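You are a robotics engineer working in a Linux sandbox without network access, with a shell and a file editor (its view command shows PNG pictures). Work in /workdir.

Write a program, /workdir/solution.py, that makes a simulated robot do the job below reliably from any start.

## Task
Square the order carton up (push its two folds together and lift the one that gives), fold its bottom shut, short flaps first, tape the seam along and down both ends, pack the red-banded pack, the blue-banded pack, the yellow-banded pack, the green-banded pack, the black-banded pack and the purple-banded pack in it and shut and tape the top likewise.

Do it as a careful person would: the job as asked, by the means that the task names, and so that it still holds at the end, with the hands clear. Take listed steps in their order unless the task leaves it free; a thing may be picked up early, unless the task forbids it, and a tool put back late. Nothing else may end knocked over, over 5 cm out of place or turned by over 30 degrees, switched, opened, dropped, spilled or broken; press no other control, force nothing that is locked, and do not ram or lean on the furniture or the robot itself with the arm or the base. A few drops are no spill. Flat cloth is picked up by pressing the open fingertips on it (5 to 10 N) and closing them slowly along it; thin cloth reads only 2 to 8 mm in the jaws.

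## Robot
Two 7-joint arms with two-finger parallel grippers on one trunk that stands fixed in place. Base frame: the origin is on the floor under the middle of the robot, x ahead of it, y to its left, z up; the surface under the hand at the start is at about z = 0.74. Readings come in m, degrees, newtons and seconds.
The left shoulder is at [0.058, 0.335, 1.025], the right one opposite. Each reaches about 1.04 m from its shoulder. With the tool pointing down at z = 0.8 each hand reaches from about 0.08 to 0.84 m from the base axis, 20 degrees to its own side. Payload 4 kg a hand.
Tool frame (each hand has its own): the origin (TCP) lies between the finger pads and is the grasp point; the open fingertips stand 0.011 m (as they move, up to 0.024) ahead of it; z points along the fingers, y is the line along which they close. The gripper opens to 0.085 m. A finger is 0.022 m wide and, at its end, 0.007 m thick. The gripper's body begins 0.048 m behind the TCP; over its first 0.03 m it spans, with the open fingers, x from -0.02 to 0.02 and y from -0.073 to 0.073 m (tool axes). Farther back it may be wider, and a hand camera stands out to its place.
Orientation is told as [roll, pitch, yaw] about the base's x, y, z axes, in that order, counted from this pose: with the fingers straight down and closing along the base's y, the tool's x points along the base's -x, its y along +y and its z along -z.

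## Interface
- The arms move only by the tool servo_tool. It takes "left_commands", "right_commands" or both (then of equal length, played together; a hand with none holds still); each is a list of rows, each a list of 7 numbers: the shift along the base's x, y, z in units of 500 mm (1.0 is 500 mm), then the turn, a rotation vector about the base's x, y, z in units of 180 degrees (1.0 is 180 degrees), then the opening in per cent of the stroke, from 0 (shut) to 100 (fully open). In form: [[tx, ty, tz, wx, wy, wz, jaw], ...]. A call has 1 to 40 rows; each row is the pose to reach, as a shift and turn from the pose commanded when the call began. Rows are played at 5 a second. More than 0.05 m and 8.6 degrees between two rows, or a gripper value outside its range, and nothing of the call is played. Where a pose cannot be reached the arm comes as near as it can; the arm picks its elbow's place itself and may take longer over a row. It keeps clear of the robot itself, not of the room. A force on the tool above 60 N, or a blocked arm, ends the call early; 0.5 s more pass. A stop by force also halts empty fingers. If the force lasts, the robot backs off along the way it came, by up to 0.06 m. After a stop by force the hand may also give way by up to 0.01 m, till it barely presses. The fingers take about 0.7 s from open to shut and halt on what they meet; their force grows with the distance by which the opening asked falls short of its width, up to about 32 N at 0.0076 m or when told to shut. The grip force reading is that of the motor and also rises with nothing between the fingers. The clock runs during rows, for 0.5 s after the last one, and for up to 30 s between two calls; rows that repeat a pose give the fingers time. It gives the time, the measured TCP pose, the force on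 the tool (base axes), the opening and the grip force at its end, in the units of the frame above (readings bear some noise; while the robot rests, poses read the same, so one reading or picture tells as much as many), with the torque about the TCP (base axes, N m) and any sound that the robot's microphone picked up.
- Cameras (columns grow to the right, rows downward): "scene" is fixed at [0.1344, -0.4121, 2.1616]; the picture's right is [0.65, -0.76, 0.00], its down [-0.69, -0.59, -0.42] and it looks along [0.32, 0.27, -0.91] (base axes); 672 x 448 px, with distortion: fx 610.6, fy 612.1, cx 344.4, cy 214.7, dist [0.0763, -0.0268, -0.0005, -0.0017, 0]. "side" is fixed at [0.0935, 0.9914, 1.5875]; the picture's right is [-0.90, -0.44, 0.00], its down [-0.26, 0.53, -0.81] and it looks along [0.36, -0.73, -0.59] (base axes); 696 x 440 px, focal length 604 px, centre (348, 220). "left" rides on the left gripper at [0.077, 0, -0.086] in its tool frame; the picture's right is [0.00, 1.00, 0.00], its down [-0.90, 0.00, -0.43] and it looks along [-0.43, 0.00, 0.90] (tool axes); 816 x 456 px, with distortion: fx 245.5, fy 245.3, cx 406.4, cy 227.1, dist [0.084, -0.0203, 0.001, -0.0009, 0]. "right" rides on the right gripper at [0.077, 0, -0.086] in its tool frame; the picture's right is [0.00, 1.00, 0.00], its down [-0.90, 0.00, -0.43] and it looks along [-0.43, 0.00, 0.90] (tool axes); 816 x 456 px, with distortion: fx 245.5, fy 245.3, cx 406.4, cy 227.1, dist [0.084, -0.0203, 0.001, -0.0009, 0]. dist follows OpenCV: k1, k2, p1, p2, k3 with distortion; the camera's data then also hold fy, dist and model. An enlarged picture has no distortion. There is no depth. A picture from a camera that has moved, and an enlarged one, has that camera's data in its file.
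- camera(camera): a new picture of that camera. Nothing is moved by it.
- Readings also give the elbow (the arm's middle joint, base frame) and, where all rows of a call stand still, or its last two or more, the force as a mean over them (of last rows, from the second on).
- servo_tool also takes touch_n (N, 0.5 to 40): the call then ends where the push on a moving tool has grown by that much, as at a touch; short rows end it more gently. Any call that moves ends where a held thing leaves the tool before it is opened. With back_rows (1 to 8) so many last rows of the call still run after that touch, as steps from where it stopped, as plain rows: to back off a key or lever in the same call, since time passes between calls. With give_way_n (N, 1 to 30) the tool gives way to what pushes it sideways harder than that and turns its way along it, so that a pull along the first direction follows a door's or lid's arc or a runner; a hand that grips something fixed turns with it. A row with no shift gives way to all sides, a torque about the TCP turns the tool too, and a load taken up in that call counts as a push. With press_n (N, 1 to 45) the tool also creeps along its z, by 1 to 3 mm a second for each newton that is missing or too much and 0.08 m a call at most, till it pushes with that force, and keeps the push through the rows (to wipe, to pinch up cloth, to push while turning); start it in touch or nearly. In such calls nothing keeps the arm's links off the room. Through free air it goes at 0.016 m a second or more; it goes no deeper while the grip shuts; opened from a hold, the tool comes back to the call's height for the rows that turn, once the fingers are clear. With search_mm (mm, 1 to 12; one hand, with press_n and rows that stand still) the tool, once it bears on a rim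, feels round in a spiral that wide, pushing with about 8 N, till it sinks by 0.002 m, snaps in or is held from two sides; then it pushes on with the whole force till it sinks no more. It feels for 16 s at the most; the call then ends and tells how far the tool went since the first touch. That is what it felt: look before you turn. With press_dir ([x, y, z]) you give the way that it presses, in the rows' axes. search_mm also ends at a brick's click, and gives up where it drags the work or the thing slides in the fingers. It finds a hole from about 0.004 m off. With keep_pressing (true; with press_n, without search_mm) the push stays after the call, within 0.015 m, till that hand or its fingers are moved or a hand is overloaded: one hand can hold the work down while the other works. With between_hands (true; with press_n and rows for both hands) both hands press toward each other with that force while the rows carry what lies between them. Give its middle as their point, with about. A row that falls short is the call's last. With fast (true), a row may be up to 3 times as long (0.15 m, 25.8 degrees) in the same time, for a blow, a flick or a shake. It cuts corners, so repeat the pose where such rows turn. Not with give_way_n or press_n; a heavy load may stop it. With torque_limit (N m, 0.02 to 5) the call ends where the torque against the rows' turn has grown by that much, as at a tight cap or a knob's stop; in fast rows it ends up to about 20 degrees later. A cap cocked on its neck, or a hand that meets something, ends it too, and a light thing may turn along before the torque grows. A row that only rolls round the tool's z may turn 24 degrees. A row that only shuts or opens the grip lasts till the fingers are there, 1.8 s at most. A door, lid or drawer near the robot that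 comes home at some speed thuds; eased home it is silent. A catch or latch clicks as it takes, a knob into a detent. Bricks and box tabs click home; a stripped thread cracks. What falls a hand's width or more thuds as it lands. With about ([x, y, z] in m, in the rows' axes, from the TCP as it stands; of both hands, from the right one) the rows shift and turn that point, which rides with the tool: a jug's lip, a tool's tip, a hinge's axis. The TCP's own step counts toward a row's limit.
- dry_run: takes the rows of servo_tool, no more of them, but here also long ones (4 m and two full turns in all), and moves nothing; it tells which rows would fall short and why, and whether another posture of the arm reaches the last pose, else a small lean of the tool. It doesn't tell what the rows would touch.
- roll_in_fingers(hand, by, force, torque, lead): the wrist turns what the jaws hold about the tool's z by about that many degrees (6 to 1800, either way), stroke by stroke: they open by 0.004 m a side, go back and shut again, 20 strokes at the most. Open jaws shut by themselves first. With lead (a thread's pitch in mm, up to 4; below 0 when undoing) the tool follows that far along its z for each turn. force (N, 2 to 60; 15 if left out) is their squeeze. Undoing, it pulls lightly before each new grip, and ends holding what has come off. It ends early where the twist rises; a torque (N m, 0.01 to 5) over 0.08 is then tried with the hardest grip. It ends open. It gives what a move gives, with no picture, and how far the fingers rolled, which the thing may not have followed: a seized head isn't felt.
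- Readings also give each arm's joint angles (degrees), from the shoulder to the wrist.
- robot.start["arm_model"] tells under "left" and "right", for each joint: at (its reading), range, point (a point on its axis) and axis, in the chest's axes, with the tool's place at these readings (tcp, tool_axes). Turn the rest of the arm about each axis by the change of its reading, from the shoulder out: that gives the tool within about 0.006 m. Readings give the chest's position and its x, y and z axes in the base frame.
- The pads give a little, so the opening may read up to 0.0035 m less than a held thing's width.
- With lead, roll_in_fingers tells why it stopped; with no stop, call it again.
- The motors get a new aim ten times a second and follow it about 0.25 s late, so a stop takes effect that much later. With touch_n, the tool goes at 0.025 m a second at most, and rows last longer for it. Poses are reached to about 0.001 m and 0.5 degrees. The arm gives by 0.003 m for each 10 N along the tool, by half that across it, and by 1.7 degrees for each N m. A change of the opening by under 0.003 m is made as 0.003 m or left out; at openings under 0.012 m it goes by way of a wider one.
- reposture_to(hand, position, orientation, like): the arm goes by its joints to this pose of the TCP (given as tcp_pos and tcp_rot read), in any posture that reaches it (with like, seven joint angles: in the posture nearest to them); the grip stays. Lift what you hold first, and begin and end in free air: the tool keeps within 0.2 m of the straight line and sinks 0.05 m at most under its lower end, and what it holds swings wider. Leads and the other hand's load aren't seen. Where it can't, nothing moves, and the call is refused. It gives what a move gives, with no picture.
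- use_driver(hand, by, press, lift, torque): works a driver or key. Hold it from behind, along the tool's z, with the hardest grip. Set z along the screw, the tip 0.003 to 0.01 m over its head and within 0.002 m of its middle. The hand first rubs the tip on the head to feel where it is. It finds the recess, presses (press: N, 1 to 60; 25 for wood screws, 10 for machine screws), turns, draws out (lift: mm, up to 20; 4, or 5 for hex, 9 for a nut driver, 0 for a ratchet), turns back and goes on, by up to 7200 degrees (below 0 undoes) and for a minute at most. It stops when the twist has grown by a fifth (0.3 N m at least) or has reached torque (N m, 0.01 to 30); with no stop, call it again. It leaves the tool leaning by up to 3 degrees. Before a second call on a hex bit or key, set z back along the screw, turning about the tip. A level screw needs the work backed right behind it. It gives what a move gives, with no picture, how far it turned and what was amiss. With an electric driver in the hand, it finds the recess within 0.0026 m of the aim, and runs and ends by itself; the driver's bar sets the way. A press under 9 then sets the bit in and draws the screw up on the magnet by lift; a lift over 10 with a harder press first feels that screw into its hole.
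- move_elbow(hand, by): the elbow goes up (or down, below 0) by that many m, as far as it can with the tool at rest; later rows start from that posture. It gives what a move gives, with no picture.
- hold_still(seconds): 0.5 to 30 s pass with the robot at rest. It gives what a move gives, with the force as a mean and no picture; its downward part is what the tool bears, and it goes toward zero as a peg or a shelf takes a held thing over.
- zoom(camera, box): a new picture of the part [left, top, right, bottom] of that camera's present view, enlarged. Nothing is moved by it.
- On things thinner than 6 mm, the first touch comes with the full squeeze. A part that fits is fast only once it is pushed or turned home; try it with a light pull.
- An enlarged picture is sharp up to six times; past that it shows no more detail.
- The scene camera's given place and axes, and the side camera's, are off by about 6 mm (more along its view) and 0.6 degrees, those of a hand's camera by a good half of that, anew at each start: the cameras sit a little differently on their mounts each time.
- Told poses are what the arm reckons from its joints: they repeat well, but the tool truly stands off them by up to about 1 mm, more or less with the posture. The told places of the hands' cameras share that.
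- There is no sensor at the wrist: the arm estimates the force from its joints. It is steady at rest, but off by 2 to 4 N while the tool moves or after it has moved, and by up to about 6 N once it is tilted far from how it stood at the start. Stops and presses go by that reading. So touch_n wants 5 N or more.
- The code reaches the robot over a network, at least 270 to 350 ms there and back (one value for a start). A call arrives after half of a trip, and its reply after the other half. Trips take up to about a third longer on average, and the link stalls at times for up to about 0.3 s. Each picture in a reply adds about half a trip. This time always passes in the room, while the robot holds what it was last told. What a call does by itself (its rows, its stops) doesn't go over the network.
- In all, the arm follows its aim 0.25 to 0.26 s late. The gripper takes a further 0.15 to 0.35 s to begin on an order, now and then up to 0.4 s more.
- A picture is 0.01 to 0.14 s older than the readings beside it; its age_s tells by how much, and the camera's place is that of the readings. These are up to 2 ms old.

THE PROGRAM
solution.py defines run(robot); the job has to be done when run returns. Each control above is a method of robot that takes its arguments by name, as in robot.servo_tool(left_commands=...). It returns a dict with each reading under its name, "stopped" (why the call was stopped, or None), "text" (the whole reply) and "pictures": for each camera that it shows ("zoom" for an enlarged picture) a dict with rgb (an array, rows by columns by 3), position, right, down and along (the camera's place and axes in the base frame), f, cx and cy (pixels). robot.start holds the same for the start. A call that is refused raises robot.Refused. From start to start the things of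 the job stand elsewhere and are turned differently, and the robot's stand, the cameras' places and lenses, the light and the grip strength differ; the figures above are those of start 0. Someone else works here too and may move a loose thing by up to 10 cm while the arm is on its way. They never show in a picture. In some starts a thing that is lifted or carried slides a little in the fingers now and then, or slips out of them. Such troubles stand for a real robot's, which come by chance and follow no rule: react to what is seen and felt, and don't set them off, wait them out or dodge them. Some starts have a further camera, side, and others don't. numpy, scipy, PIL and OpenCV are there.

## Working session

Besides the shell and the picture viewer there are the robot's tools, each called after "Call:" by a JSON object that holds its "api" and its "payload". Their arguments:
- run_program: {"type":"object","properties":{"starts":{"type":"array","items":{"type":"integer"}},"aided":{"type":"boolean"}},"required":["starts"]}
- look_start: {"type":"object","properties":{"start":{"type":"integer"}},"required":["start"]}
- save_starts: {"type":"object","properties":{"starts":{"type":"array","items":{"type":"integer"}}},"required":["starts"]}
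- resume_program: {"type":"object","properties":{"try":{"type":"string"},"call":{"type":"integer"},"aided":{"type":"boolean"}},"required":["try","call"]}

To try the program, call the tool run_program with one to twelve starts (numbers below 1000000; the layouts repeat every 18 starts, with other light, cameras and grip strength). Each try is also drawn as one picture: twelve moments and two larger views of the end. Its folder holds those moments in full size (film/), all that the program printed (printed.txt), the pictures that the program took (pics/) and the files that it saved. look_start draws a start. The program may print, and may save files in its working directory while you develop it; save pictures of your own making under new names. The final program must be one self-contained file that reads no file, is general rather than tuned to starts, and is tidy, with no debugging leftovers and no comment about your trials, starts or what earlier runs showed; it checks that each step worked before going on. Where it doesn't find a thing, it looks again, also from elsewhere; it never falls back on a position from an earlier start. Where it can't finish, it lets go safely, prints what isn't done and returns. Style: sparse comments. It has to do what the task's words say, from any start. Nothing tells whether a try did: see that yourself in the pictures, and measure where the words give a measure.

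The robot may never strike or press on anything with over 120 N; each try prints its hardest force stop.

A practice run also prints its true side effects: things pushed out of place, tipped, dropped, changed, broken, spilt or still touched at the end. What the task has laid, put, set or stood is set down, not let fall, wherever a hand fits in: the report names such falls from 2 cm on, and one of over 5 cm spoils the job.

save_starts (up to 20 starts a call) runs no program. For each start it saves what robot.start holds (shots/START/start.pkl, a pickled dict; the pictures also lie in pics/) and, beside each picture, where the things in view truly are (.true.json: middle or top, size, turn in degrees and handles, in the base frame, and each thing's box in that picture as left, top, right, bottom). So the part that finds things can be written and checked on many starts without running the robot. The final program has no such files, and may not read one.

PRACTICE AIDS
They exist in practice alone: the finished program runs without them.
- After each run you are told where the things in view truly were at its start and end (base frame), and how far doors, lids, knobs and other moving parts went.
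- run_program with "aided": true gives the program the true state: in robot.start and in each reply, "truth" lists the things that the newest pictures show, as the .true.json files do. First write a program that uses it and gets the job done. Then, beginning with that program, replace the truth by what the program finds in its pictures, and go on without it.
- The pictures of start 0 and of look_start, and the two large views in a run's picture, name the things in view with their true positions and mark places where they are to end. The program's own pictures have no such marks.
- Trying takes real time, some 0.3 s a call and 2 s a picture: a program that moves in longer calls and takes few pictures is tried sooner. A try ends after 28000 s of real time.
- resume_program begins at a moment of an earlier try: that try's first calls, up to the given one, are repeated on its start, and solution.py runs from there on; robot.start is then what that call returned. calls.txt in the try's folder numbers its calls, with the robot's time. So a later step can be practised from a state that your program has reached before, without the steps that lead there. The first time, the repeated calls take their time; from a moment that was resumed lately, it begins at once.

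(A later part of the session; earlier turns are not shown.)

View /workdir/pics/m.png

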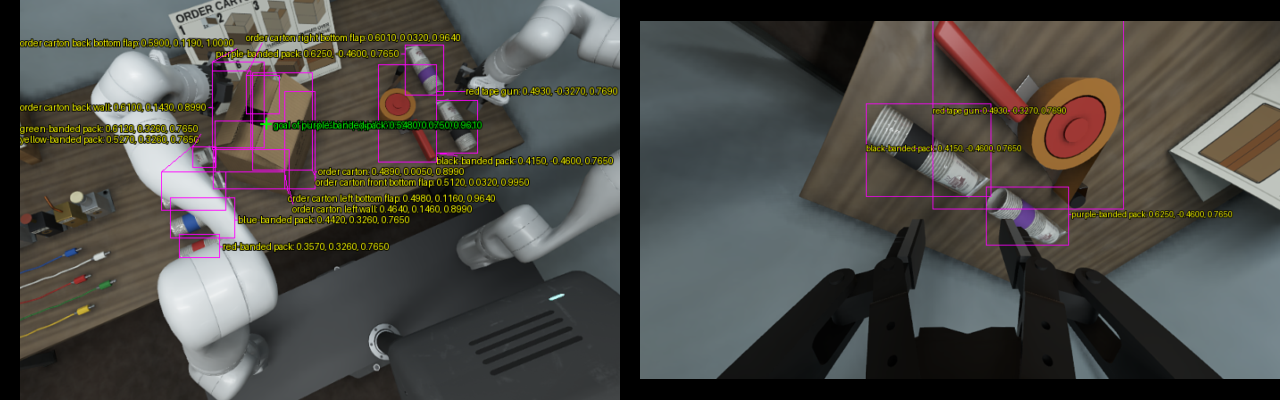

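```bash
cd /workdir && wc -l dev/*.py && cat mk2 && cat lg && cat off
```

```text
    10 dev/an1.py
   471 dev/core.py
   390 dev/core_v1.py
   134 dev/dbg.py
    25 dev/e1.py
     7 dev/e2.py
    11 dev/e3.py
    14 dev/e4.py
    10 dev/e5.py
     6 dev/e6.py
    86 dev/fake.py
    11 dev/fit.py
    13 dev/geo.py
     3 dev/hull.py
   294 dev/job.py
    39 dev/kin.py
   176 dev/lib0.py
    10 dev/offall.py
    20 dev/p1.py
   291 dev/see.py
    27 dev/sh.py
   259 dev/steps.py
     8 dev/t1.py
    11 dev/t2.py
    14 dev/t3.py
    28 dev/t4.py
    18 dev/t5.py
    17 dev/t6.py
     0 dev/x.py
  2403 total
#!/bin/bash
# mk2 [RUN STEP [STOP]] ; extra code from dev/x.py
cd /workdir; cat dev/core.py dev/see.py dev/steps.py dev/job.py dev/dbg.py dev/x.py > solution.py
if [ -n "$1" ] && [ "$1" != - ]; then echo "STATE='$(cat runs/$1*/state$2.txt)'" >> solution.py; grep -h "^== $2 " runs/$1*/log.txt; fi
if [ -n "$3" ]; then echo "STOP=$3" >> solution.py; fi
python3 -m py_compile solution.py
#!/bin/bash
# lg RUN [grep -v pattern]
for d in /workdir/runs/$1*; do echo "--- ${d##*/}"; grep -v "^  elbow\|^  swing\|${2:-zzzz}" $d/log.txt | sed 's/  */ /g; s/stopped in row/row/; s/the held thing left the tool/LEFT/' | cut -c1-${W:-130}; done
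#!/bin/bash
cd /workdir; export OMP_NUM_THREADS=1 OPENBLAS_NUM_THREADS=1; printf '%s\n' "$@" | xargs -P2 -n1 python3 dev/offall.py
```

```bash
cd /workdir && cat dev/core.py
```

```text
"""Squares a carton, tapes its bottom, packs it and tapes its top."""
from collections import namedtuple
from copy import copy

import cv2
import numpy as np
from scipy.optimize import least_squares
from scipy.spatial.transform import Rotation

X, Y, Z = np.eye(3)
DOWN = np.diag([-1.0, 1.0, -1.0])
SIDE = {"left": 1, "right": -1}
TABLE = 0.74

# Arm: upper arm, forearm, wrist to TCP; the mast stands behind the chest.
UPPER, FORE, HAND = 0.4208, 0.3143, 0.3095
MAST = np.array([-0.06, 0.0])
PAD = 0.011
ELBOW_IN, ELBOW_OUT = -0.05, 0.42

Plan = namedtuple("Plan", "q margin cost acts")


class Trouble(Exception):
    pass


class Slipped(Trouble):
    pass


def V(*values):
    return np.array(values, float)


def norm(v):
    return np.linalg.norm(v, axis=-1)


def unit(v):
    v = np.asarray(v, float)
    return v / np.maximum(norm(v), 1e-12)[..., None]


def sincos(degrees):
    return np.sin(np.radians(degrees)), np.cos(np.radians(degrees))


def rot(axis, degrees):
    return Rotation.from_rotvec(unit(axis) * np.radians(degrees)).as_matrix()


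def rotvec(R):
    return Rotation.from_matrix(R).as_rotvec()


def heading(v):
    return np.degrees(np.arctan2(v[1], v[0]))


def wrap(degrees, period=360):
    return (degrees + period / 2) % period - period / 2


def pointing(fingers, camera):
    """Tool axes with the fingers along one direction and the camera toward another."""
    z = unit(fingers)
    x = unit(camera - z * (camera @ z))
    return np.column_stack([x, np.cross(z, x), z])


def leaning(toward, degrees, camera=None):
    s, c = sincos(degrees)
    return pointing(-toward * s - Z * c, toward if camera is None else camera)


def tip_length(jaw):
    return 0.0245 - 0.05715 * (1 - np.sqrt(1 - ((jaw * 0.000425 - 0.005) / 0.05715) ** 2))


def tips_at(point, R, jaw, x=0.0, y=0.0):
    """Waypoint that puts the place (x, y) of the fingertips' end on a point."""
    return point - R @ V(x, y, tip_length(jaw)), R, jaw


def shifted(waypoint, by):
    return (waypoint[0] + by, *waypoint[1:])


def steps_between(a, b, step, turn):
    angle = np.degrees(norm(rotvec(b[1] @ a[1].T)))
    return max(1, int(np.ceil(max(norm(b[0] - a[0]) / step, angle / turn) - 1e-6)))


def between(a, b, count):
    turn = rotvec(b[1] @ a[1].T)
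    return [(a[0] + f * (b[0] - a[0]), Rotation.from_rotvec(f * turn).as_matrix() @ a[1], *b[2:])
            for f in np.arange(1, count + 1) / count]


def filled(path):
    poses = [path[0]]
    for a, b in zip(path, path[1:]):
        poses += between(a, b, steps_between(a, b, 0.025, 5))
    return poses


def free_ways(a, b, side):
    """Ways from a to b: straight or bowed, rolling the hand one way round or the other."""
    axis = np.cross(a[1][:, 2], b[1][:, 2])
    tilt = np.degrees(np.arctan2(norm(axis), a[1][:, 2] @ b[1][:, 2]))
    roll = np.degrees(rotvec((rot(axis, tilt) @ a[1]).T @ b[1])[2])
    bows = 0 * Z, V(-0.02, 0, 0.1), V(-0.1, 0, 0.04), V(-0.02, 0.1 * side, 0.05)
    return [[(a[0] + f * (b[0] - a[0]) + 2 * np.sqrt(f - f * f) * bow, rot(axis, f * tilt) @ a[1] @ rot(Z, f * r), b[2])
             for f in np.arange(1, 9) / 8]
            for bow in bows for r in (roll, roll - np.copysign(360, roll))]


def awkwardness(q):
    """A shoulder or wrist that is bent backward, or an elbow turned in, leaves few ways on."""
    return 12 * (q[1] < 0) + 6 * (q[5] < 0) + 0.15 * max(q[2] - 25, 0)


def merit(plan):
    return min(plan.margin, 20) - plan.cost - awkwardness(plan.q)


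def thinned(plans):
    """The best plan for each posture."""
    return list({tuple(np.round(p.q / 15)): p for p in sorted(plans, key=merit)}.values())


class Arm:
    """Kinematics of one arm, for many postures at a time."""

    def __init__(self, model, chest, axes):
        self.zero = V(*model["at"])
        self.low, self.high = np.array(model["range"]).T
        self.points = np.array(model["point"]) @ axes + chest
        self.axes = unit(np.array(model["axis"]) @ axes)
        self.tcp = V(*model["tcp"]) @ axes + chest
        self.tool = (np.array(model["tool_axes"]) @ axes).T

    def forward(self, q):
        R, t = np.tile(np.eye(3), (len(q), 1, 1)), np.zeros((len(q), 3))
        points, axes = [], []
        for point, axis, angle in zip(self.points, self.axes, (q - self.zero).T):
            points.append(R @ point + t)
            axes.append(R @ axis)
            s, c = sincos(angle[:, None, None])
            K = np.cross(np.eye(3), axis)
            R = R @ (np.eye(3) + s * K + (1 - c) * (K @ K))
            t = points[-1] - R @ point
        return R @ self.tcp + t, R @ self.tool, np.stack(points, 1), np.stack(axes, 1)

    def solve(self, q, pose, elbow=None, rounds=3):
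        """Least joint motion to a pose, which is also how the arm follows its rows."""
        for _ in range(rounds):
            p, R, points, axes = self.forward(q)
            J = [np.cross(axes, p[:, None] - points), 0.3 * axes]
            e = [pose[0] - p, 0.3 * rotvec(pose[1] @ R.transpose(0, 2, 1))]
            if elbow is not None:
                J.append(0.1 * np.cross(axes, points[:, 3:4] - points) * (np.arange(7) < 3)[:, None])
                e.append(0.1 * (elbow - points[:, 3]))
            J, e = np.concatenate(J, 2), np.concatenate(e, 1)
            dq = np.linalg.solve(J @ J.transpose(0, 2, 1) + 2e-5 * np.eye(7), J @ e[..., None])[..., 0]
            q = q + np.degrees(dq * np.minimum(1, 0.3 / (abs(dq).max(1, keepdims=True) + 1e-9)))
        return q, norm(e[:, :6])

    def postures(self, pose):
        shoulder = self.points[1]
        line = pose[0] - HAND * pose[1][:, 2] - shoulder
        along = (UPPER ** 2 - FORE ** 2 + line @ line) / (2 * norm(line))
        u = unit(line)
        up = unit(Z - u * u[2])
        s, c = sincos(np.arange(-80, 81, 10)[:, None])
        elbows = shoulder + along * u + np.sqrt(max(UPPER ** 2 - along ** 2, 1e-6)) * (c * up + s * np.cross(up, u))
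        q = self.solve(np.tile(self.zero, (len(s), 1)), pose, elbows, 40)[0]
        q = np.where(wrap(q[:, 1:2]) > 0, q, q * V(1, -1, 1, 1, 1, 1, 1) + V(180, 0, 180, 0, 0, 0, 0))
        q = np.vstack([q, q * V(1, 1, 1, 1, 1, -1, 1) + V(0, 0, 0, 0, 180, 0, 180)])
        return wrap(self.solve(q, pose, rounds=4)[0])

    def drawn_in(self, pose, most=0.69):
        """The pose, shifted level toward the shoulder as far as the arm needs."""
        line = pose[0] - HAND * pose[1][:, 2] - self.points[1]
        excess = norm(line[:2]) - np.sqrt(most ** 2 - line[2] ** 2)
        return shifted(pose, -max(excess, 0) * unit(line * V(1, 1, 0)))

    def slack(self, q):
        """Degrees left to the nearest joint's end."""
        return (np.minimum(q - self.low, self.high - q) * V(1, 1, 1, 3, 1, 2, 1)).min(1)

    def bend(self, q):
        """Degrees from a straight shoulder or wrist, where the arm's way cannot be foreseen."""
        return 1 + abs(q[:, [1, 5]]).min(1)

    def balls(self, q, load):
        """Middles and radii of balls that cover the arm, the hand and its load."""
        p, R, points, _ = self.forward(q)
        links = [points[:, i] + f * (points[:, i + 2] - points[:, i]) for i in (1, 3) for f in (0.25, 0.5, 0.75, 1)]
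        tool = np.array([(0, 0, -0.23, 0.05), (0.02, 0, -0.16, 0.07), (0.077, 0, -0.086, 0.025),
                         (0, 0, -0.08, 0.07), (0, 0.035, 0, 0.025), (0, -0.035, 0, 0.025), *load])
        middles = np.concatenate([np.stack(links, 1), p[:, None] + tool[:, :3] @ R.transpose(0, 2, 1)], 1)
        return middles, np.r_[np.full(len(links), 0.05), tool[:, 3]]


class Bot:
    """Moves the hands through waypoints (position, axes, opening) given in the base frame."""

    def __init__(self, robot):
        self.robot = robot
        self.now = start = robot.start
        chest, axes = V(*start["chest position"]), np.array(start["chest axes"])
        self.arm = {h: Arm(start["arm_model"][h], chest, axes) for h in SIDE}
        self.aim = {h: (*self.pose(h), 100.0) for h in SIDE}
        self.load = {h: [] for h in SIDE}
        self.wall = -np.inf
        self.elbow_out = dict.fromkeys(SIDE, ELBOW_IN)
        self.things = []
        self.heard = ""

    def pose(self, hand):
        R = Rotation.from_euler("xyz", self.now[hand + "_tcp_rot"], degrees=True).as_matrix()
        return V(*self.now[hand + "_tcp_pos"]), R @ DOWN

    def joints(self, hand):
        return np.array([self.now[hand + "_joint angles"]], float)

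    def force(self, hand):
        return V(*self.now[hand + "_ft_force"])

    def width(self, hand):
        return self.now[hand + "_gripper_width"]

    def move(self, speed=0.2, turn=40, hold=0, touch=None, **paths):
        """Plays the hands' waypoints together; returns whether a touch ended them."""
        paths = {h: p if isinstance(p, list) else [p] for h, p in paths.items()}
        last, rows = dict(self.aim), {h: [] for h in SIDE}
        for i in range(max(map(len, paths.values()))):
            goal = {h: paths[h][i] if i < len(paths.get(h, ())) else last[h] for h in SIDE}
            count = max(steps_between(last[h], goal[h], speed / 5, turn / 5) for h in SIDE)
            for h in SIDE:
                rows[h] += between(last[h], goal[h], count)
            last = goal
        rows = {h: r + r[-1:] * hold for h, r in rows.items()}
        hands, stops = list(paths), 0
        self.heard = ""
        while rows["left"]:
            done = self.play({h: rows[h][:40] for h in hands}, touch)
            rows = {h: r[done:] for h, r in rows.items()}
            stopped = self.now["stopped"]
            self.check_loads()
            if stopped and "as much as was asked" in stopped:
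                return True
            if stopped:
                stops += 1
                if "left the tool" not in stopped or stops > 6:
                    raise Trouble(stopped.split(";")[0])
                hands = list(SIDE)
                count = max(steps_between(self.aim[h], rows[h][0], speed / 5, turn / 5) for h in SIDE)
                rows = {h: between(self.aim[h], r[0], count) + r[1:] for h, r in rows.items()}
        return False

    def play(self, rows, touch):
        """One call; returns how many rows were played."""
        commands = {"touch_n": touch} if touch else {}
        for h, poses in rows.items():
            p0, R0, _ = self.aim[h]
            commands[h + "_commands"] = [np.r_[(p - p0) / 0.5, rotvec(R @ R0.T) / np.pi, jaw].tolist()
                                         for p, R, jaw in poses]
        self.now = self.robot.servo_tool(**commands)
        text, stopped = self.now["text"], self.now["stopped"]
        self.heard += " ".join(line for line in text.splitlines() if line.startswith("heard"))
        done = len(poses)
        if stopped:
            words = stopped.split()
            done = int(words[3].strip(":,")) - 1 if words[:3] == ["stopped", "in", "row"] else done - 1
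        for h, poses in rows.items():
            self.aim[h] = poses[min(done, len(poses) - 1)]
        if stopped or "hand out of reach" in text:
            self.aim = {h: (*self.pose(h), self.aim[h][2]) for h in SIDE}
        if not stopped and "hand out of reach" in text:
            raise Trouble("a pose is out of reach")
        return done

    def check_loads(self):
        for h in SIDE:
            if self.load[h] and (h + " hand): the held thing left" in (self.now["stopped"] or "") or self.width(h) < 0.012):
                self.now = self.robot.hold_still(seconds=1)
                if self.width(h) < 0.012 or self.now[h + "_gripper_force"] < 3:
                    self.load[h] = []
                    raise Slipped("the %s hand lost its load" % h)

    def shift(self, speed=0.2, hold=0, **by):
        self.move(speed, hold=hold, **{h: shifted(self.aim[h], d) for h, d in by.items()})

    def grip(self, hand, jaw):
        self.move(hold=2, **{hand: (*self.aim[hand][:2], jaw)})

    def room(self, hand, q, travelling=True):
        """Least clearance of the arm in mm; on free ways the things on the table count too."""
        middles, radii = self.arm[hand].balls(q, self.load[hand])
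        elbow = 0.25 * np.minimum(SIDE[hand] * middles[:, 3:4, 1] - self.elbow_out[hand], middles[:, 3:4, 2] - TABLE - 0.3) + radii
        gaps = [middles[..., 1] - self.wall, np.minimum(norm(middles[..., :2] - MAST) - 0.06, elbow)]
        if travelling:
            other = "left" if hand == "right" else "right"
            theirs, their_radii = self.arm[other].balls(self.joints(other), self.load[other])
            gaps.append((norm(middles[:, :, None] - theirs[0]) - their_radii).min(2) - 0.01)
            gaps.append(middles[..., 2] - TABLE - 0.06)
            gaps += [thing.distance(middles) for thing in self.things]
        return 1000 * (np.array(gaps) - radii).min(2)

    def margin(self, hand, q, allowance):
        room = self.room(hand, q, False) if allowance is None else self.room(hand, q) + allowance
        return np.minimum(self.arm[hand].slack(q), room.min(0))

    def foresee(self, hand, q, path, allowance=None):
        """Worst margin (degrees or mm) along a path for each posture, and the postures at its end."""
        arm, margins = self.arm[hand], []
        for pose in filled(path):
            after, miss = arm.solve(q, pose)
            margins += [self.margin(hand, after, allowance), 40 - abs(after - q).max(1), 50 - 2e4 * miss, arm.bend(after)]
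            q = after
        return np.min(margins, 0), q

    def swung(self, hand, plans, goals, allowance):
        """The plans, carried on by the joints straight to each of these postures."""
        more = []
        for plan in plans:
            ways = np.linspace(plan.q + 0 * goals, goals, 21).reshape(-1, 7)
            tcp = self.arm[hand].forward(ways)[0].reshape(21, -1, 3)
            stray = norm(tcp - np.linspace(tcp[0], tcp[-1], 21)).max(0)
            sink = np.minimum(tcp[0, :, 2], tcp[-1, :, 2]) - tcp[..., 2].min(0)
            room = self.margin(hand, ways, allowance).reshape(21, -1).min(0)
            margins = np.min([room, 1000 * (0.19 - stray), 1000 * (0.05 - sink)], 0)
            more += [Plan(q, min(m, plan.margin), plan.cost + 2 + 0.01 * norm(q - plan.q), plan.acts + [(self.swing, q)])
                     for q, m in zip(goals, margins) if m > 0]
        return thinned(more)

    def elbowed(self, hand, plans, pose, allowance):
        """The plans, and each followed by raising or lowering the elbow, which stays on its side of the top."""
        arm, more = self.arm[hand], list(plans)
        for step in (8, -8) if plans else ():
            q = np.array([p.q for p in plans])
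            margins = np.array([p.margin for p in plans])
            shoulder, elbow, wrist = arm.forward(q)[2][:, 1::2].transpose(1, 0, 2)
            across = unit(np.cross(wrist - shoulder, Z))
            aside = ((elbow - shoulder) * across).sum(1)
            for k in range(1, 11):
                place = shoulder + Rotation.from_rotvec(unit(wrist - shoulder) * np.radians(step * k)).apply(elbow - shoulder)
                q = arm.solve(arm.solve(q, pose, place)[0], pose, rounds=1)[0]
                sure = np.minimum(abs(aside), ((place - shoulder) * across).sum(1) * np.sign(aside)) > 0.015
                margins = np.where(sure, np.min([margins, self.margin(hand, q, allowance), arm.bend(q)], 0), -1)
                more += [Plan(q[i], margins[i], p.cost + 1 + 0.1 * k, p.acts + [(self.elbow_to, place[i, 2])])
                         for i, p in enumerate(plans) if margins[i] > 0]
        return thinned(more)

    def followed(self, hand, plans, path, allowance=None, acts=(), cost=0):
        """The plans that can go on along a path."""
        if not plans:
            return []
        margins, ends = self.foresee(hand, np.array([p.q for p in plans]), path, allowance)
        return [Plan(q, min(m, p.margin), p.cost + cost, p.acts + list(acts))
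                for p, m, q in zip(plans, margins, ends) if m > 0]

    def travelled(self, hand, plans, start, goal, effort, allowance=None):
        """The plans, carried on through free air; more effort brings in the elbow and longer ways."""
        ways = free_ways(start, goal, SIDE[hand])[:1 if effort < 2 else 2 if allowance is None else None]
        if effort >= 2:
            plans = self.elbowed(hand, plans, start, allowance)
        plans = thinned([p for i, way in enumerate(ways)
                         for p in self.followed(hand, plans, [start] + way, allowance, [(self.glide, way)], 0.3 * i)])
        return self.elbowed(hand, plans, goal, allowance) if effort else plans

    def onward(self, hand, plans, paths, effort):
        """The plans from which all the paths can be run, with the margin that is left for that."""
        plans = self.followed(hand, plans, paths[0], acts=[None])
        for before, path in zip(paths, paths[1:]):
            plans = self.followed(hand, self.travelled(hand, plans, before[-1], path[0], effort + 1), path)
        return [p._replace(acts=p.acts[:p.acts.index(None)]) for p in plans]

    def plans(self, hand, paths, effort):
        """Ways to the first path; efforts 3 to 5 swing by the joints at the goal, at the start or all the way."""
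        arm, here, start, goal = self.arm[hand], self.joints(hand), self.aim[hand], paths[0][0]
        goals = arm.postures(goal)
        allowance = np.maximum(0, 16 - np.minimum(self.room(hand, here), self.room(hand, goals).max(1, keepdims=True)))
        plans = [Plan(here[0], 99, 0, [])]
        if effort >= 4:
            plans = self.swung(hand, plans, arm.postures(start) if effort == 4 else goals, allowance)
        if effort < 5:
            plans = self.travelled(hand, plans, start, goal, effort, allowance)
        if effort == 3:
            plans = self.swung(hand, sorted(plans, key=merit)[-3:], goals, allowance)
        return self.onward(hand, plans, paths, effort)

    def reach(self, hand, *paths, detour=True):
        """Goes through free air to the first path's start, in a posture that suits all the paths."""
        paths = [p if isinstance(p, list) else [p] for p in paths]
        efforts = [0, 1, 2, 3, 4] if self.load[hand] else [0, 1, 2, 5, 3, 4]
        for _ in range(6):
            found = []
            for effort in efforts:
                if not any(p.margin > 9 and awkwardness(p.q) < 3 for p, _ in found):
                    found += [(p, effort) for p in self.plans(hand, paths, effort)]
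            if detour and not self.load[hand] and not any(p.margin > 5 and awkwardness(p.q) < 5 for p, _ in found):
                self.park(hand)
                detour = False
                continue
            if not found:
                break
            best, effort = max(found, key=lambda f: merit(f[0]))
            try:
                for act, what in best.acts:
                    act(hand, what)
            except self.robot.Refused:
                efforts.remove(effort)
                continue
            if best.acts[-1][0] != self.glide:
                self.glide(hand, paths[0][0])
            arrived = self.onward(hand, [Plan(self.joints(hand)[0], 99, 0, [])], paths, effort)
            if any(p.margin > min(7, best.margin / 2) for p in arrived):
                return
        raise Trouble("the %s arm finds no clear way" % hand)

    def comfort(self, hand, *paths):
        """The margin with which the paths can be run from the best posture."""
        plans = [Plan(q, 99, 0, []) for q in self.arm[hand].postures(paths[0][0])]
        return max([min(p.margin, 25) for p in self.onward(hand, plans, paths, 1)], default=0)

    def easiest(self, hand, options):
        """The first of these paths that the arm runs with ease, or else the least cramped."""
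        margins = []
        for path in options:
            margins.append(self.comfort(hand, path))
            if margins[-1] > 15:
                break
        return options[np.argmax(margins)]

    def park(self, hand):
        self.reach(hand, (V(0.42, 0.34 * SIDE[hand], 1.06), pointing(-Z, X), 100), detour=False)

    def ease(self, hand, path):
        """Moves the elbow, with the hand at rest, if the path needs it."""
        plans = self.elbowed(hand, [Plan(self.joints(hand)[0], 99, 0, [])], self.aim[hand], None)
        plans = self.followed(hand, plans, [self.aim[hand]] + path)
        if not plans:
            raise Trouble("the %s arm cannot go on" % hand)
        aim = self.aim[hand]
        for act, what in max(plans, key=merit).acts:
            act(hand, what)
            self.glide(hand, aim)

    def glide(self, hand, way):
        self.move(**{hand: way})

    def elbow_to(self, hand, height):
        self.settle(hand, self.robot.move_elbow(hand=hand, by=float(height - self.now[hand + "_elbow"][2])))

    def swing(self, hand, q):
        p, R = self.arm[hand].forward(q[None])[:2]
        angles = Rotation.from_matrix(R[0] @ DOWN).as_euler("xyz", degrees=True)
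        self.settle(hand, self.robot.reposture_to(hand=hand, position=p[0].tolist(),
                                                  orientation=angles.tolist(), like=q.tolist()))

    def settle(self, hand, reply):
        self.now = reply
        for h in SIDE if reply["stopped"] else [hand]:
            self.aim[h] = (*self.pose(h), self.aim[h][2])
        self.check_loads()
        if reply["stopped"]:
            raise Trouble(reply["stopped"].split(";")[0])
```

```bash
cd /workdir && cat dev/see.py
```

```text
# Carton: half spans to the walls' mid-planes, wall height, flap length, half the board.
HALF_LONG, HALF_WIDE, WALL, FLAP, SKIN = 0.1118, 0.0916, 0.136, 0.092, 0.0018
SHORT_DROP = 0.004
BOTTOM_UP, UPRIGHT = TABLE + 0.227, TABLE + 0.138
HALF_TUBE, HALF_FLAT = WALL / 2 + FLAP, 0.2

# Pack, along its axis from its middle toward the film's tail.
PACKS = ("red", "blue", "yellow", "green", "black", "purple")
PACK_RADIUS, PACK_HALF, BAND = 0.0255, 0.0845, (-0.0485, -0.016)

# Tape gun, in its own axes from the handle's middle: x toward the nose, z up as it lies.
ROLL, ROLLER, ROLLER_RADIUS, HUB_RADIUS = V(0.132, 0.026, 0), V(0.2355, -0.0325, 0), 0.012, 0.037
GUN_HEIGHT = 0.029

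EYE = V(0.077, 0, -0.086)
FINGER_OUTLINE = V((0.31, 0.1), (0.53, 0.1), (0.85, 0.42), (1.2, 0.44), (1.7, 1), (0, 1), (0, 0.66), (0.47, 0.66), (0.31, 0.32))
# Hue, its tolerance and the least saturation.
HUES = {"red": (2, 16, 0.3), "blue": (218, 22, 0.3), "yellow": (53, 14, 0.3), "green": (136, 35, 0.15),
        "purple": (272, 25, 0.2), "orange": (30, 16, 0.48)}

Fit = namedtuple("Fit", "place yaw skew score")


def ramp(values, zero, one):
    return np.clip((values - zero) / (one - zero), 0, 1)


class View:
    """A picture with its camera, which fix shifts and turns a little in its own axes."""

    def __init__(self, picture, fix=np.zeros(6), gain=1 / 255):
        self.K = V((picture["f"], 0, picture["cx"]), (0, picture.get("fy", picture["f"]), picture["cy"]), (0, 0, 1))
        self.dist = V(*picture.get("dist", [0] * 5))
        self.told = V(*picture["position"]), V(*(picture[k] for k in ("right", "down", "along"))).T
        self.correct(fix)
        self.rgb = cv2.GaussianBlur((picture["rgb"] * gain).astype(np.float32), (0, 0), 0.7)
        self.hidden = np.zeros(self.rgb.shape[:2], np.uint8)
        self.maps = {}

    def correct(self, fix):
        place, axes = self.told
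        self.place, self.axes = place + axes @ fix[:3], axes @ Rotation.from_rotvec(fix[3:]).as_matrix()

    def within(self, origin, axes):
        """The same view, reckoned in another frame."""
        view = copy(self)
        view.place, view.axes = (self.place - origin) @ axes, axes.T @ self.axes
        return view

    def without_fingers(self, jaw=100):
        for side in (1, -1):
            for shut in np.linspace(0, 1 - jaw / 100, 4):
                outline = (FINGER_OUTLINE - shut * V(0.4, 0.05)) * (side, 1)
                cv2.fillPoly(self.hidden, [np.int32(outline * self.K[0, 0] + self.K[:2, 2])], 1)
        return self

    def project(self, points):
        d = (points - self.place) @ self.axes
        x, y = np.moveaxis(np.clip(d[..., :2] / np.maximum(d[..., 2:], 1e-6), -1.8, 1.8), -1, 0)
        k1, k2, p1, p2, k3 = self.dist
        r2 = np.minimum(x * x + y * y, 3.6)
        gain = 1 + r2 * (k1 + r2 * (k2 + r2 * k3)) + 2 * p1 * y + 2 * p2 * x
        return np.stack([x * gain + p2 * r2, y * gain + p1 * r2], -1) * self.K.diagonal()[:2] + self.K[:2, 2]

    def rays(self, pixels):
        """Directions in the camera's axes."""
        flat = cv2.undistortPointsIter(np.array(pixels, float).reshape(-1, 1, 2), self.K, self.dist, None, None,
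                                       (cv2.TERM_CRITERIA_COUNT, 30, 0))[:, 0]
        return unit(np.c_[flat, np.ones(len(flat))])

    def layer(self, name):
        hue, saturation, value = cv2.split(cv2.cvtColor(self.rgb, cv2.COLOR_RGB2HSV))
        if name in HUES:
            middle, tolerance, least = HUES[name]
            return (ramp(abs(wrap(hue - middle)), tolerance, tolerance - 8) * ramp(saturation, least, least + 0.2)
                    * ramp(value, 0.08, 0.16))
        if name == "white":
            return ramp(saturation, 0.22, 0.12) * ramp(value, 0.26, 0.4)
        if name == "black":
            return ramp(saturation, 0.26, 0.16) * ramp(value, 0.38, 0.28)
        red, green, blue = cv2.split(np.log(self.rgb + 0.03))
        if name == "flutes":
            return np.tanh(10 * cv2.GaussianBlur(np.sqrt(abs(cv2.cornerMinEigenVal(green, 3))), (0, 0), 1))
        return {"warmth": red - blue, "tone": np.dstack([green, 2 * (red - blue)]), "rgb": self.rgb.copy()}[name]

    def sample(self, name, points):
        """A layer's values at a grid of points; nan where the picture does not show them."""
        if name not in self.maps:
            self.maps[name] = self.layer(name)
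            self.maps[name][self.hidden > 0] = np.nan
        pixels = np.nan_to_num(self.project(points), nan=-9).astype(np.float32)
        return cv2.remap(self.maps[name], pixels, None, cv2.INTER_LINEAR, borderValue=[np.nan] * 3)


def grid(middle, u, v, half, step):
    a, b = (np.arange(-round(h / step), round(h / step) + 1) * step for h in half)
    return middle + a[:, None, None] * u + b[:, None] * v


def box_outline(eye, low, high, count):
    """Points on the outline of a box that is seen from above, and their outward normals."""
    points, normals = [], []
    for axis in (0, 1):
        for sign, corner in ((-1, low), (1, high)):
            p = np.tile(np.linspace(low, high, count + 2)[1:-1], (len(eye), 1, 1))
            p[..., axis] = corner[axis]
            p[..., 2] = np.where(sign * (eye[:, axis] - corner[axis]) > 0, low[2], high[2])[:, None]
            points.append(p)
            normals += [sign * np.eye(3)[axis]] * count
    return np.concatenate(points, 1), np.array(normals)


def carton_outline(half_x, half_y, height):
    """The edges of a box that face the eye; its origin is the middle of its top."""
    half = V(half_x, half_y, height / 2)
    faces = [(a, Z) for a in (X, -X, Y, -Y)]
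    if height:
        faces += [(a, -Z) for a in (X, -X, Y, -Y)] + [(a, b) for a in (X, -X) for b in (Y, -Y)]

    def outline(eye, count):
        points, normals = [], []
        for a, b in faces:
            middle, along = (a + b - Z) * half, np.cross(a, b)
            facing = np.maximum((eye - middle) @ a, (eye - middle) @ b) > 0.03
            if facing.any():
                points.append(np.where(facing, 1, np.nan)[:, None, None]
                              * (middle + np.linspace(-0.9, 0.9, 2 * count)[:, None] * along * half))
                normals.append(np.repeat(unit(np.cross(eye - middle, along))[:, None], 2 * count, 1))
        return [("tone", np.concatenate(points, 1), np.concatenate(normals, 1))]
    return outline


def rim_outline(eye, count):
    """The cut edges of the four upright flaps, which show the board's flutes."""
    steps = np.linspace(-0.85, 0.85, 2 * count)[:, None]
    return [edge for sign in (1, -1) for edge in (("flutes", sign * HALF_WIDE * X + steps * HALF_LONG * Y, X),
                                                  ("flutes", V(0, sign * HALF_LONG, -SHORT_DROP) + steps * HALF_WIDE * X, Y))]


def lid_outline(eye, count):
    steps = np.linspace(-0.9, 0.9, 2 * count)[:, None]
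    return ([("tone", 0.091 * side + steps * HALF_LONG * Y, X) for side in (X, -X)]
            + [("tone", np.vstack([end * Y + steps * 0.045 * X for end in (-0.107, 0.1125)]), Y)])


def roller_outline(eye, count):
    """The tape on the gun's roller: x toward the nose, y along the roller, z the way that it rolls."""
    steps = np.linspace(-1, 1, count)[:, None]
    out = unit(np.cross(Y, eye))[:, None]
    web = ROLLER_RADIUS * Z - 0.011 * (1 + steps) * V(1, 0, 0.146)
    return [("orange", web + 0.024 * side, side) for side in (Y, -Y)] + [("orange", ROLLER_RADIUS * out + 0.02 * steps * Y, out)]


def gun_outline(eye, count):
    s, c = sincos(np.arange(4 * count)[:, None] * 90 / count)
    out = c * X + s * Y
    hub = ROLL + GUN_HEIGHT * Z + HUB_RADIUS * out
    return [("red", hub, out), ("orange", hub, -out),
            ("red", *box_outline(eye, V(-0.059, -0.0105, -0.016), V(0.063, 0.0105, 0.018), count))]


def pack_outline(colour):
    def outline(eye, count):
        up = unit(eye * V(0, 1, 1))[:, None]
        side, steps = np.cross(up, X), np.linspace(-1, 1, count)[:, None]
        s, c = sincos(45 * steps)
        arc = PACK_RADIUS * (c * up + s * side)
        edges = [(colour, arc + BAND[0] * X, -X), (colour, arc + BAND[1] * X, X)]
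        for sign in (1, -1):
            ribs = np.where(steps < 0, -0.056 + 0.024 * steps, -0.01 + 0.028 * steps) * X
            cup = (0.045 + 0.015 * steps) * X + sign * (0.0205 - 0.002 * steps) * side
            edges += [("white", ribs + sign * PACK_RADIUS * side, sign * side), ("white", cup, sign * side)]
        return edges + edges[:2]
    return outline


def leaflet_outline(eye, count):
    steps = np.linspace(-1, 1, 3 * count)[:, None]
    slope = (1.1 + steps) * V(0.03, 0, 0.06)
    return [("white", 0.19 * steps * Y, -X), ("white", slope + 0.208 * Y, Y), ("white", slope - 0.208 * Y, -Y)]


def agreement(view, outline, poses, z, gap):
    """How sharply the picture changes across each part of the outline, 0 to 1, for poses (x, y, yaw, skew)."""
    (s, c), (s2, c2) = sincos(poses[:, 2:3] + poses[:, 3:]), sincos(poses[:, 2:3])
    axes = np.stack([c * X + s * Y, c2 * Y - s2 * X, 0 * c + Z], 1)
    places = np.c_[poses[:, :2], np.full(len(poses), z)][:, None]
    scores = []
    for layer, points, normals in outline(((view.place - places) * axes).sum(2), 4 if gap > 0.006 else 16):
        def across(offset):
            return view.sample(layer, places + (points + offset * normals) @ axes)

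        if layer == "flutes":
            line = np.max([across(f * gap) * (1 - 0.6 * abs(f)) for f in (-0.8, -0.4, 0, 0.4, 0.8)], 0)
            change = line - np.minimum(across(-0.015), across(0.015))
        else:
            change = across(-gap) - across(gap)
            change = np.tanh(2 * norm(change)) if layer == "tone" else change
        expected = np.isfinite(points[..., 0]).sum(-1)
        scores.append(np.nansum(change, 1) / np.maximum(np.isfinite(change).sum(1), 0.5 * expected + 0.5))
    return np.array(scores)


def locate(view, outline, near, spread, yaws, seed=None, skews=False):
    """The pose of a thing within the spread of a place; a seed (colour, point of the thing) narrows the search."""
    places = grid(near, X, Y, np.broadcast_to(spread, 2), 0.01)
    anchor = 0 * X
    if seed:
        anchor = seed[1]
        places = places[view.sample(seed[0], places + anchor * Z) > 0.6]
    poses = np.vstack([np.c_[(p - rot(Z, yaw) @ anchor)[:, :2], np.tile((yaw, 0), (len(p), 1))]
                       for yaw in yaws for p in [places.reshape(-1, 3)]])
    if not len(poses):
        return Fit(near, 0, 0, 0)
    scores = np.concatenate([agreement(view, outline, part, near[2], 0.01).mean(0)
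                             for part in np.array_split(poses, len(poses) // 4000 + 1)])
    moves = np.unique((np.indices((3,) * 4).reshape(4, -1).T - 1) * V(1, 1, 500, 500 * skews), axis=0)
    fits = []
    for _ in range(3):
        pose = poses[scores.argmax()]
        scores[(norm(poses[:, :2] - pose[:2]) < 0.015) & (abs(wrap(poses[:, 2] - pose[2])) < 20)] = -1
        for gap in np.repeat((0.008, 0.005, 0.003, 0.002), 4):
            near_by = np.vstack([pose + gap * f * moves for f in (0.5, 0.12)])
            pose = near_by[agreement(view, outline, near_by, near[2], gap).mean(0).argmax()]
        parts = agreement(view, outline, pose[None], near[2], 0.004)
        fits.append(Fit(V(*pose[:2], near[2]), *pose[2:], (parts.mean() + parts.min()) / 2))
    return max(fits, key=lambda fit: fit.score)


def locate_flat(view, near, spread):
    return locate(view, carton_outline(HALF_TUBE, HALF_FLAT, 0), V(*near[:2], TABLE + 0.01), spread, range(-48, 49, 3))


def locate_gun(view, near, spread):
    return locate(view, gun_outline, V(*near[:2], TABLE + GUN_HEIGHT), spread, range(-180, 180, 5), ("red", ROLL + GUN_HEIGHT * Z))


def locate_pack(view, colour, near, spread, z=TABLE + PACK_RADIUS):
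    return locate(view, pack_outline(colour), V(*near[:2], z), spread, range(-180, 180, 12), (colour, V(np.mean(BAND), 0, 0.02)))


def table_edges(views):
    """The x of the table's front edge and the y of its right edge, where a wall stands."""
    def strongest(points, across):
        change = [norm(v.sample("tone", points + 0.008 * across) - v.sample("tone", points - 0.008 * across)) for v in views]
        return np.median(np.nan_to_num(np.fmax(*change)), 1).argmax()

    points = grid(V(0.4, 0, TABLE), X, Y, (0.2, 0.5), 0.005)
    front = points[strongest(points, X), 0, 0]
    points = grid(V(front + 0.17, -0.62, TABLE), Y, X, (0.22, 0.15), 0.005)
    warm = np.nan_to_num(views[1].sample("warmth", points)) > 0.1
    return front, points[(warm.mean(1) > 0.3).argmax(), 0, 1]


def white_gain(picture):
    rgb = picture["rgb"].reshape(-1, 3)
    return 0.75 / np.median(rgb[rgb.min(1) >= np.percentile(rgb.min(1), 98.5)], 0)


def mount_errors(views):
    """How each hand's camera sits on its mount: the fixes that make the rays to matched spots meet."""
    table, sift, found = grid(V(0.62, 0, TABLE + 0.01), X, Y, (0.36, 0.7), 0.0014), cv2.SIFT_create(1500, 3, 0.02), []
    for hand, view in views:
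        picture = view.sample("rgb", table).mean(2)
        spots, looks = sift.detectAndCompute(np.uint8(np.nan_to_num(picture).clip(0, 1) * 255),
                                             cv2.erode(np.uint8(np.isfinite(picture)), np.ones((15, 15))))
        places = table[0, 0] + 0.0014 * np.array([(*s.pt[::-1], 0) for s in spots])
        found.append((places, looks, view.rays(view.project(places))))
    pairs = []
    for i, j in zip(*np.triu_indices(len(views), 1)):
        matches = cv2.BFMatcher().knnMatch(found[i][1], found[j][1], 2)
        a, b = np.array([(m.queryIdx, m.trainIdx) for m, n in matches if m.distance < 0.7 * n.distance], int).reshape(-1, 2).T
        close = norm(found[i][0][a] - found[j][0][b]) < 0.03
        pairs.append((views[i][1], views[j][1], found[i][2][a[close]], found[j][2][b[close]]))

    def misses(fixes):
        for hand, view in views:
            view.correct(fixes[:6] if hand == "left" else fixes[6:])
        errors = [fixes / 0.02]
        for one, other, a, b in pairs:
            a, b, base = a @ one.axes.T, b @ other.axes.T, unit(other.place - one.place)
            errors.append(245 * (np.cross(a, b) @ base) / np.hypot(norm(np.cross(a, base)), norm(np.cross(b, base))))
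        return np.concatenate(errors)

    fixes = np.zeros(12)
    for scale in (3, 0.3):
        fixes = least_squares(misses, fixes, loss="cauchy", f_scale=scale, x_scale=0.003).x
    misses(fixes)
    return {"left": fixes[:6], "right": fixes[6:]}
```

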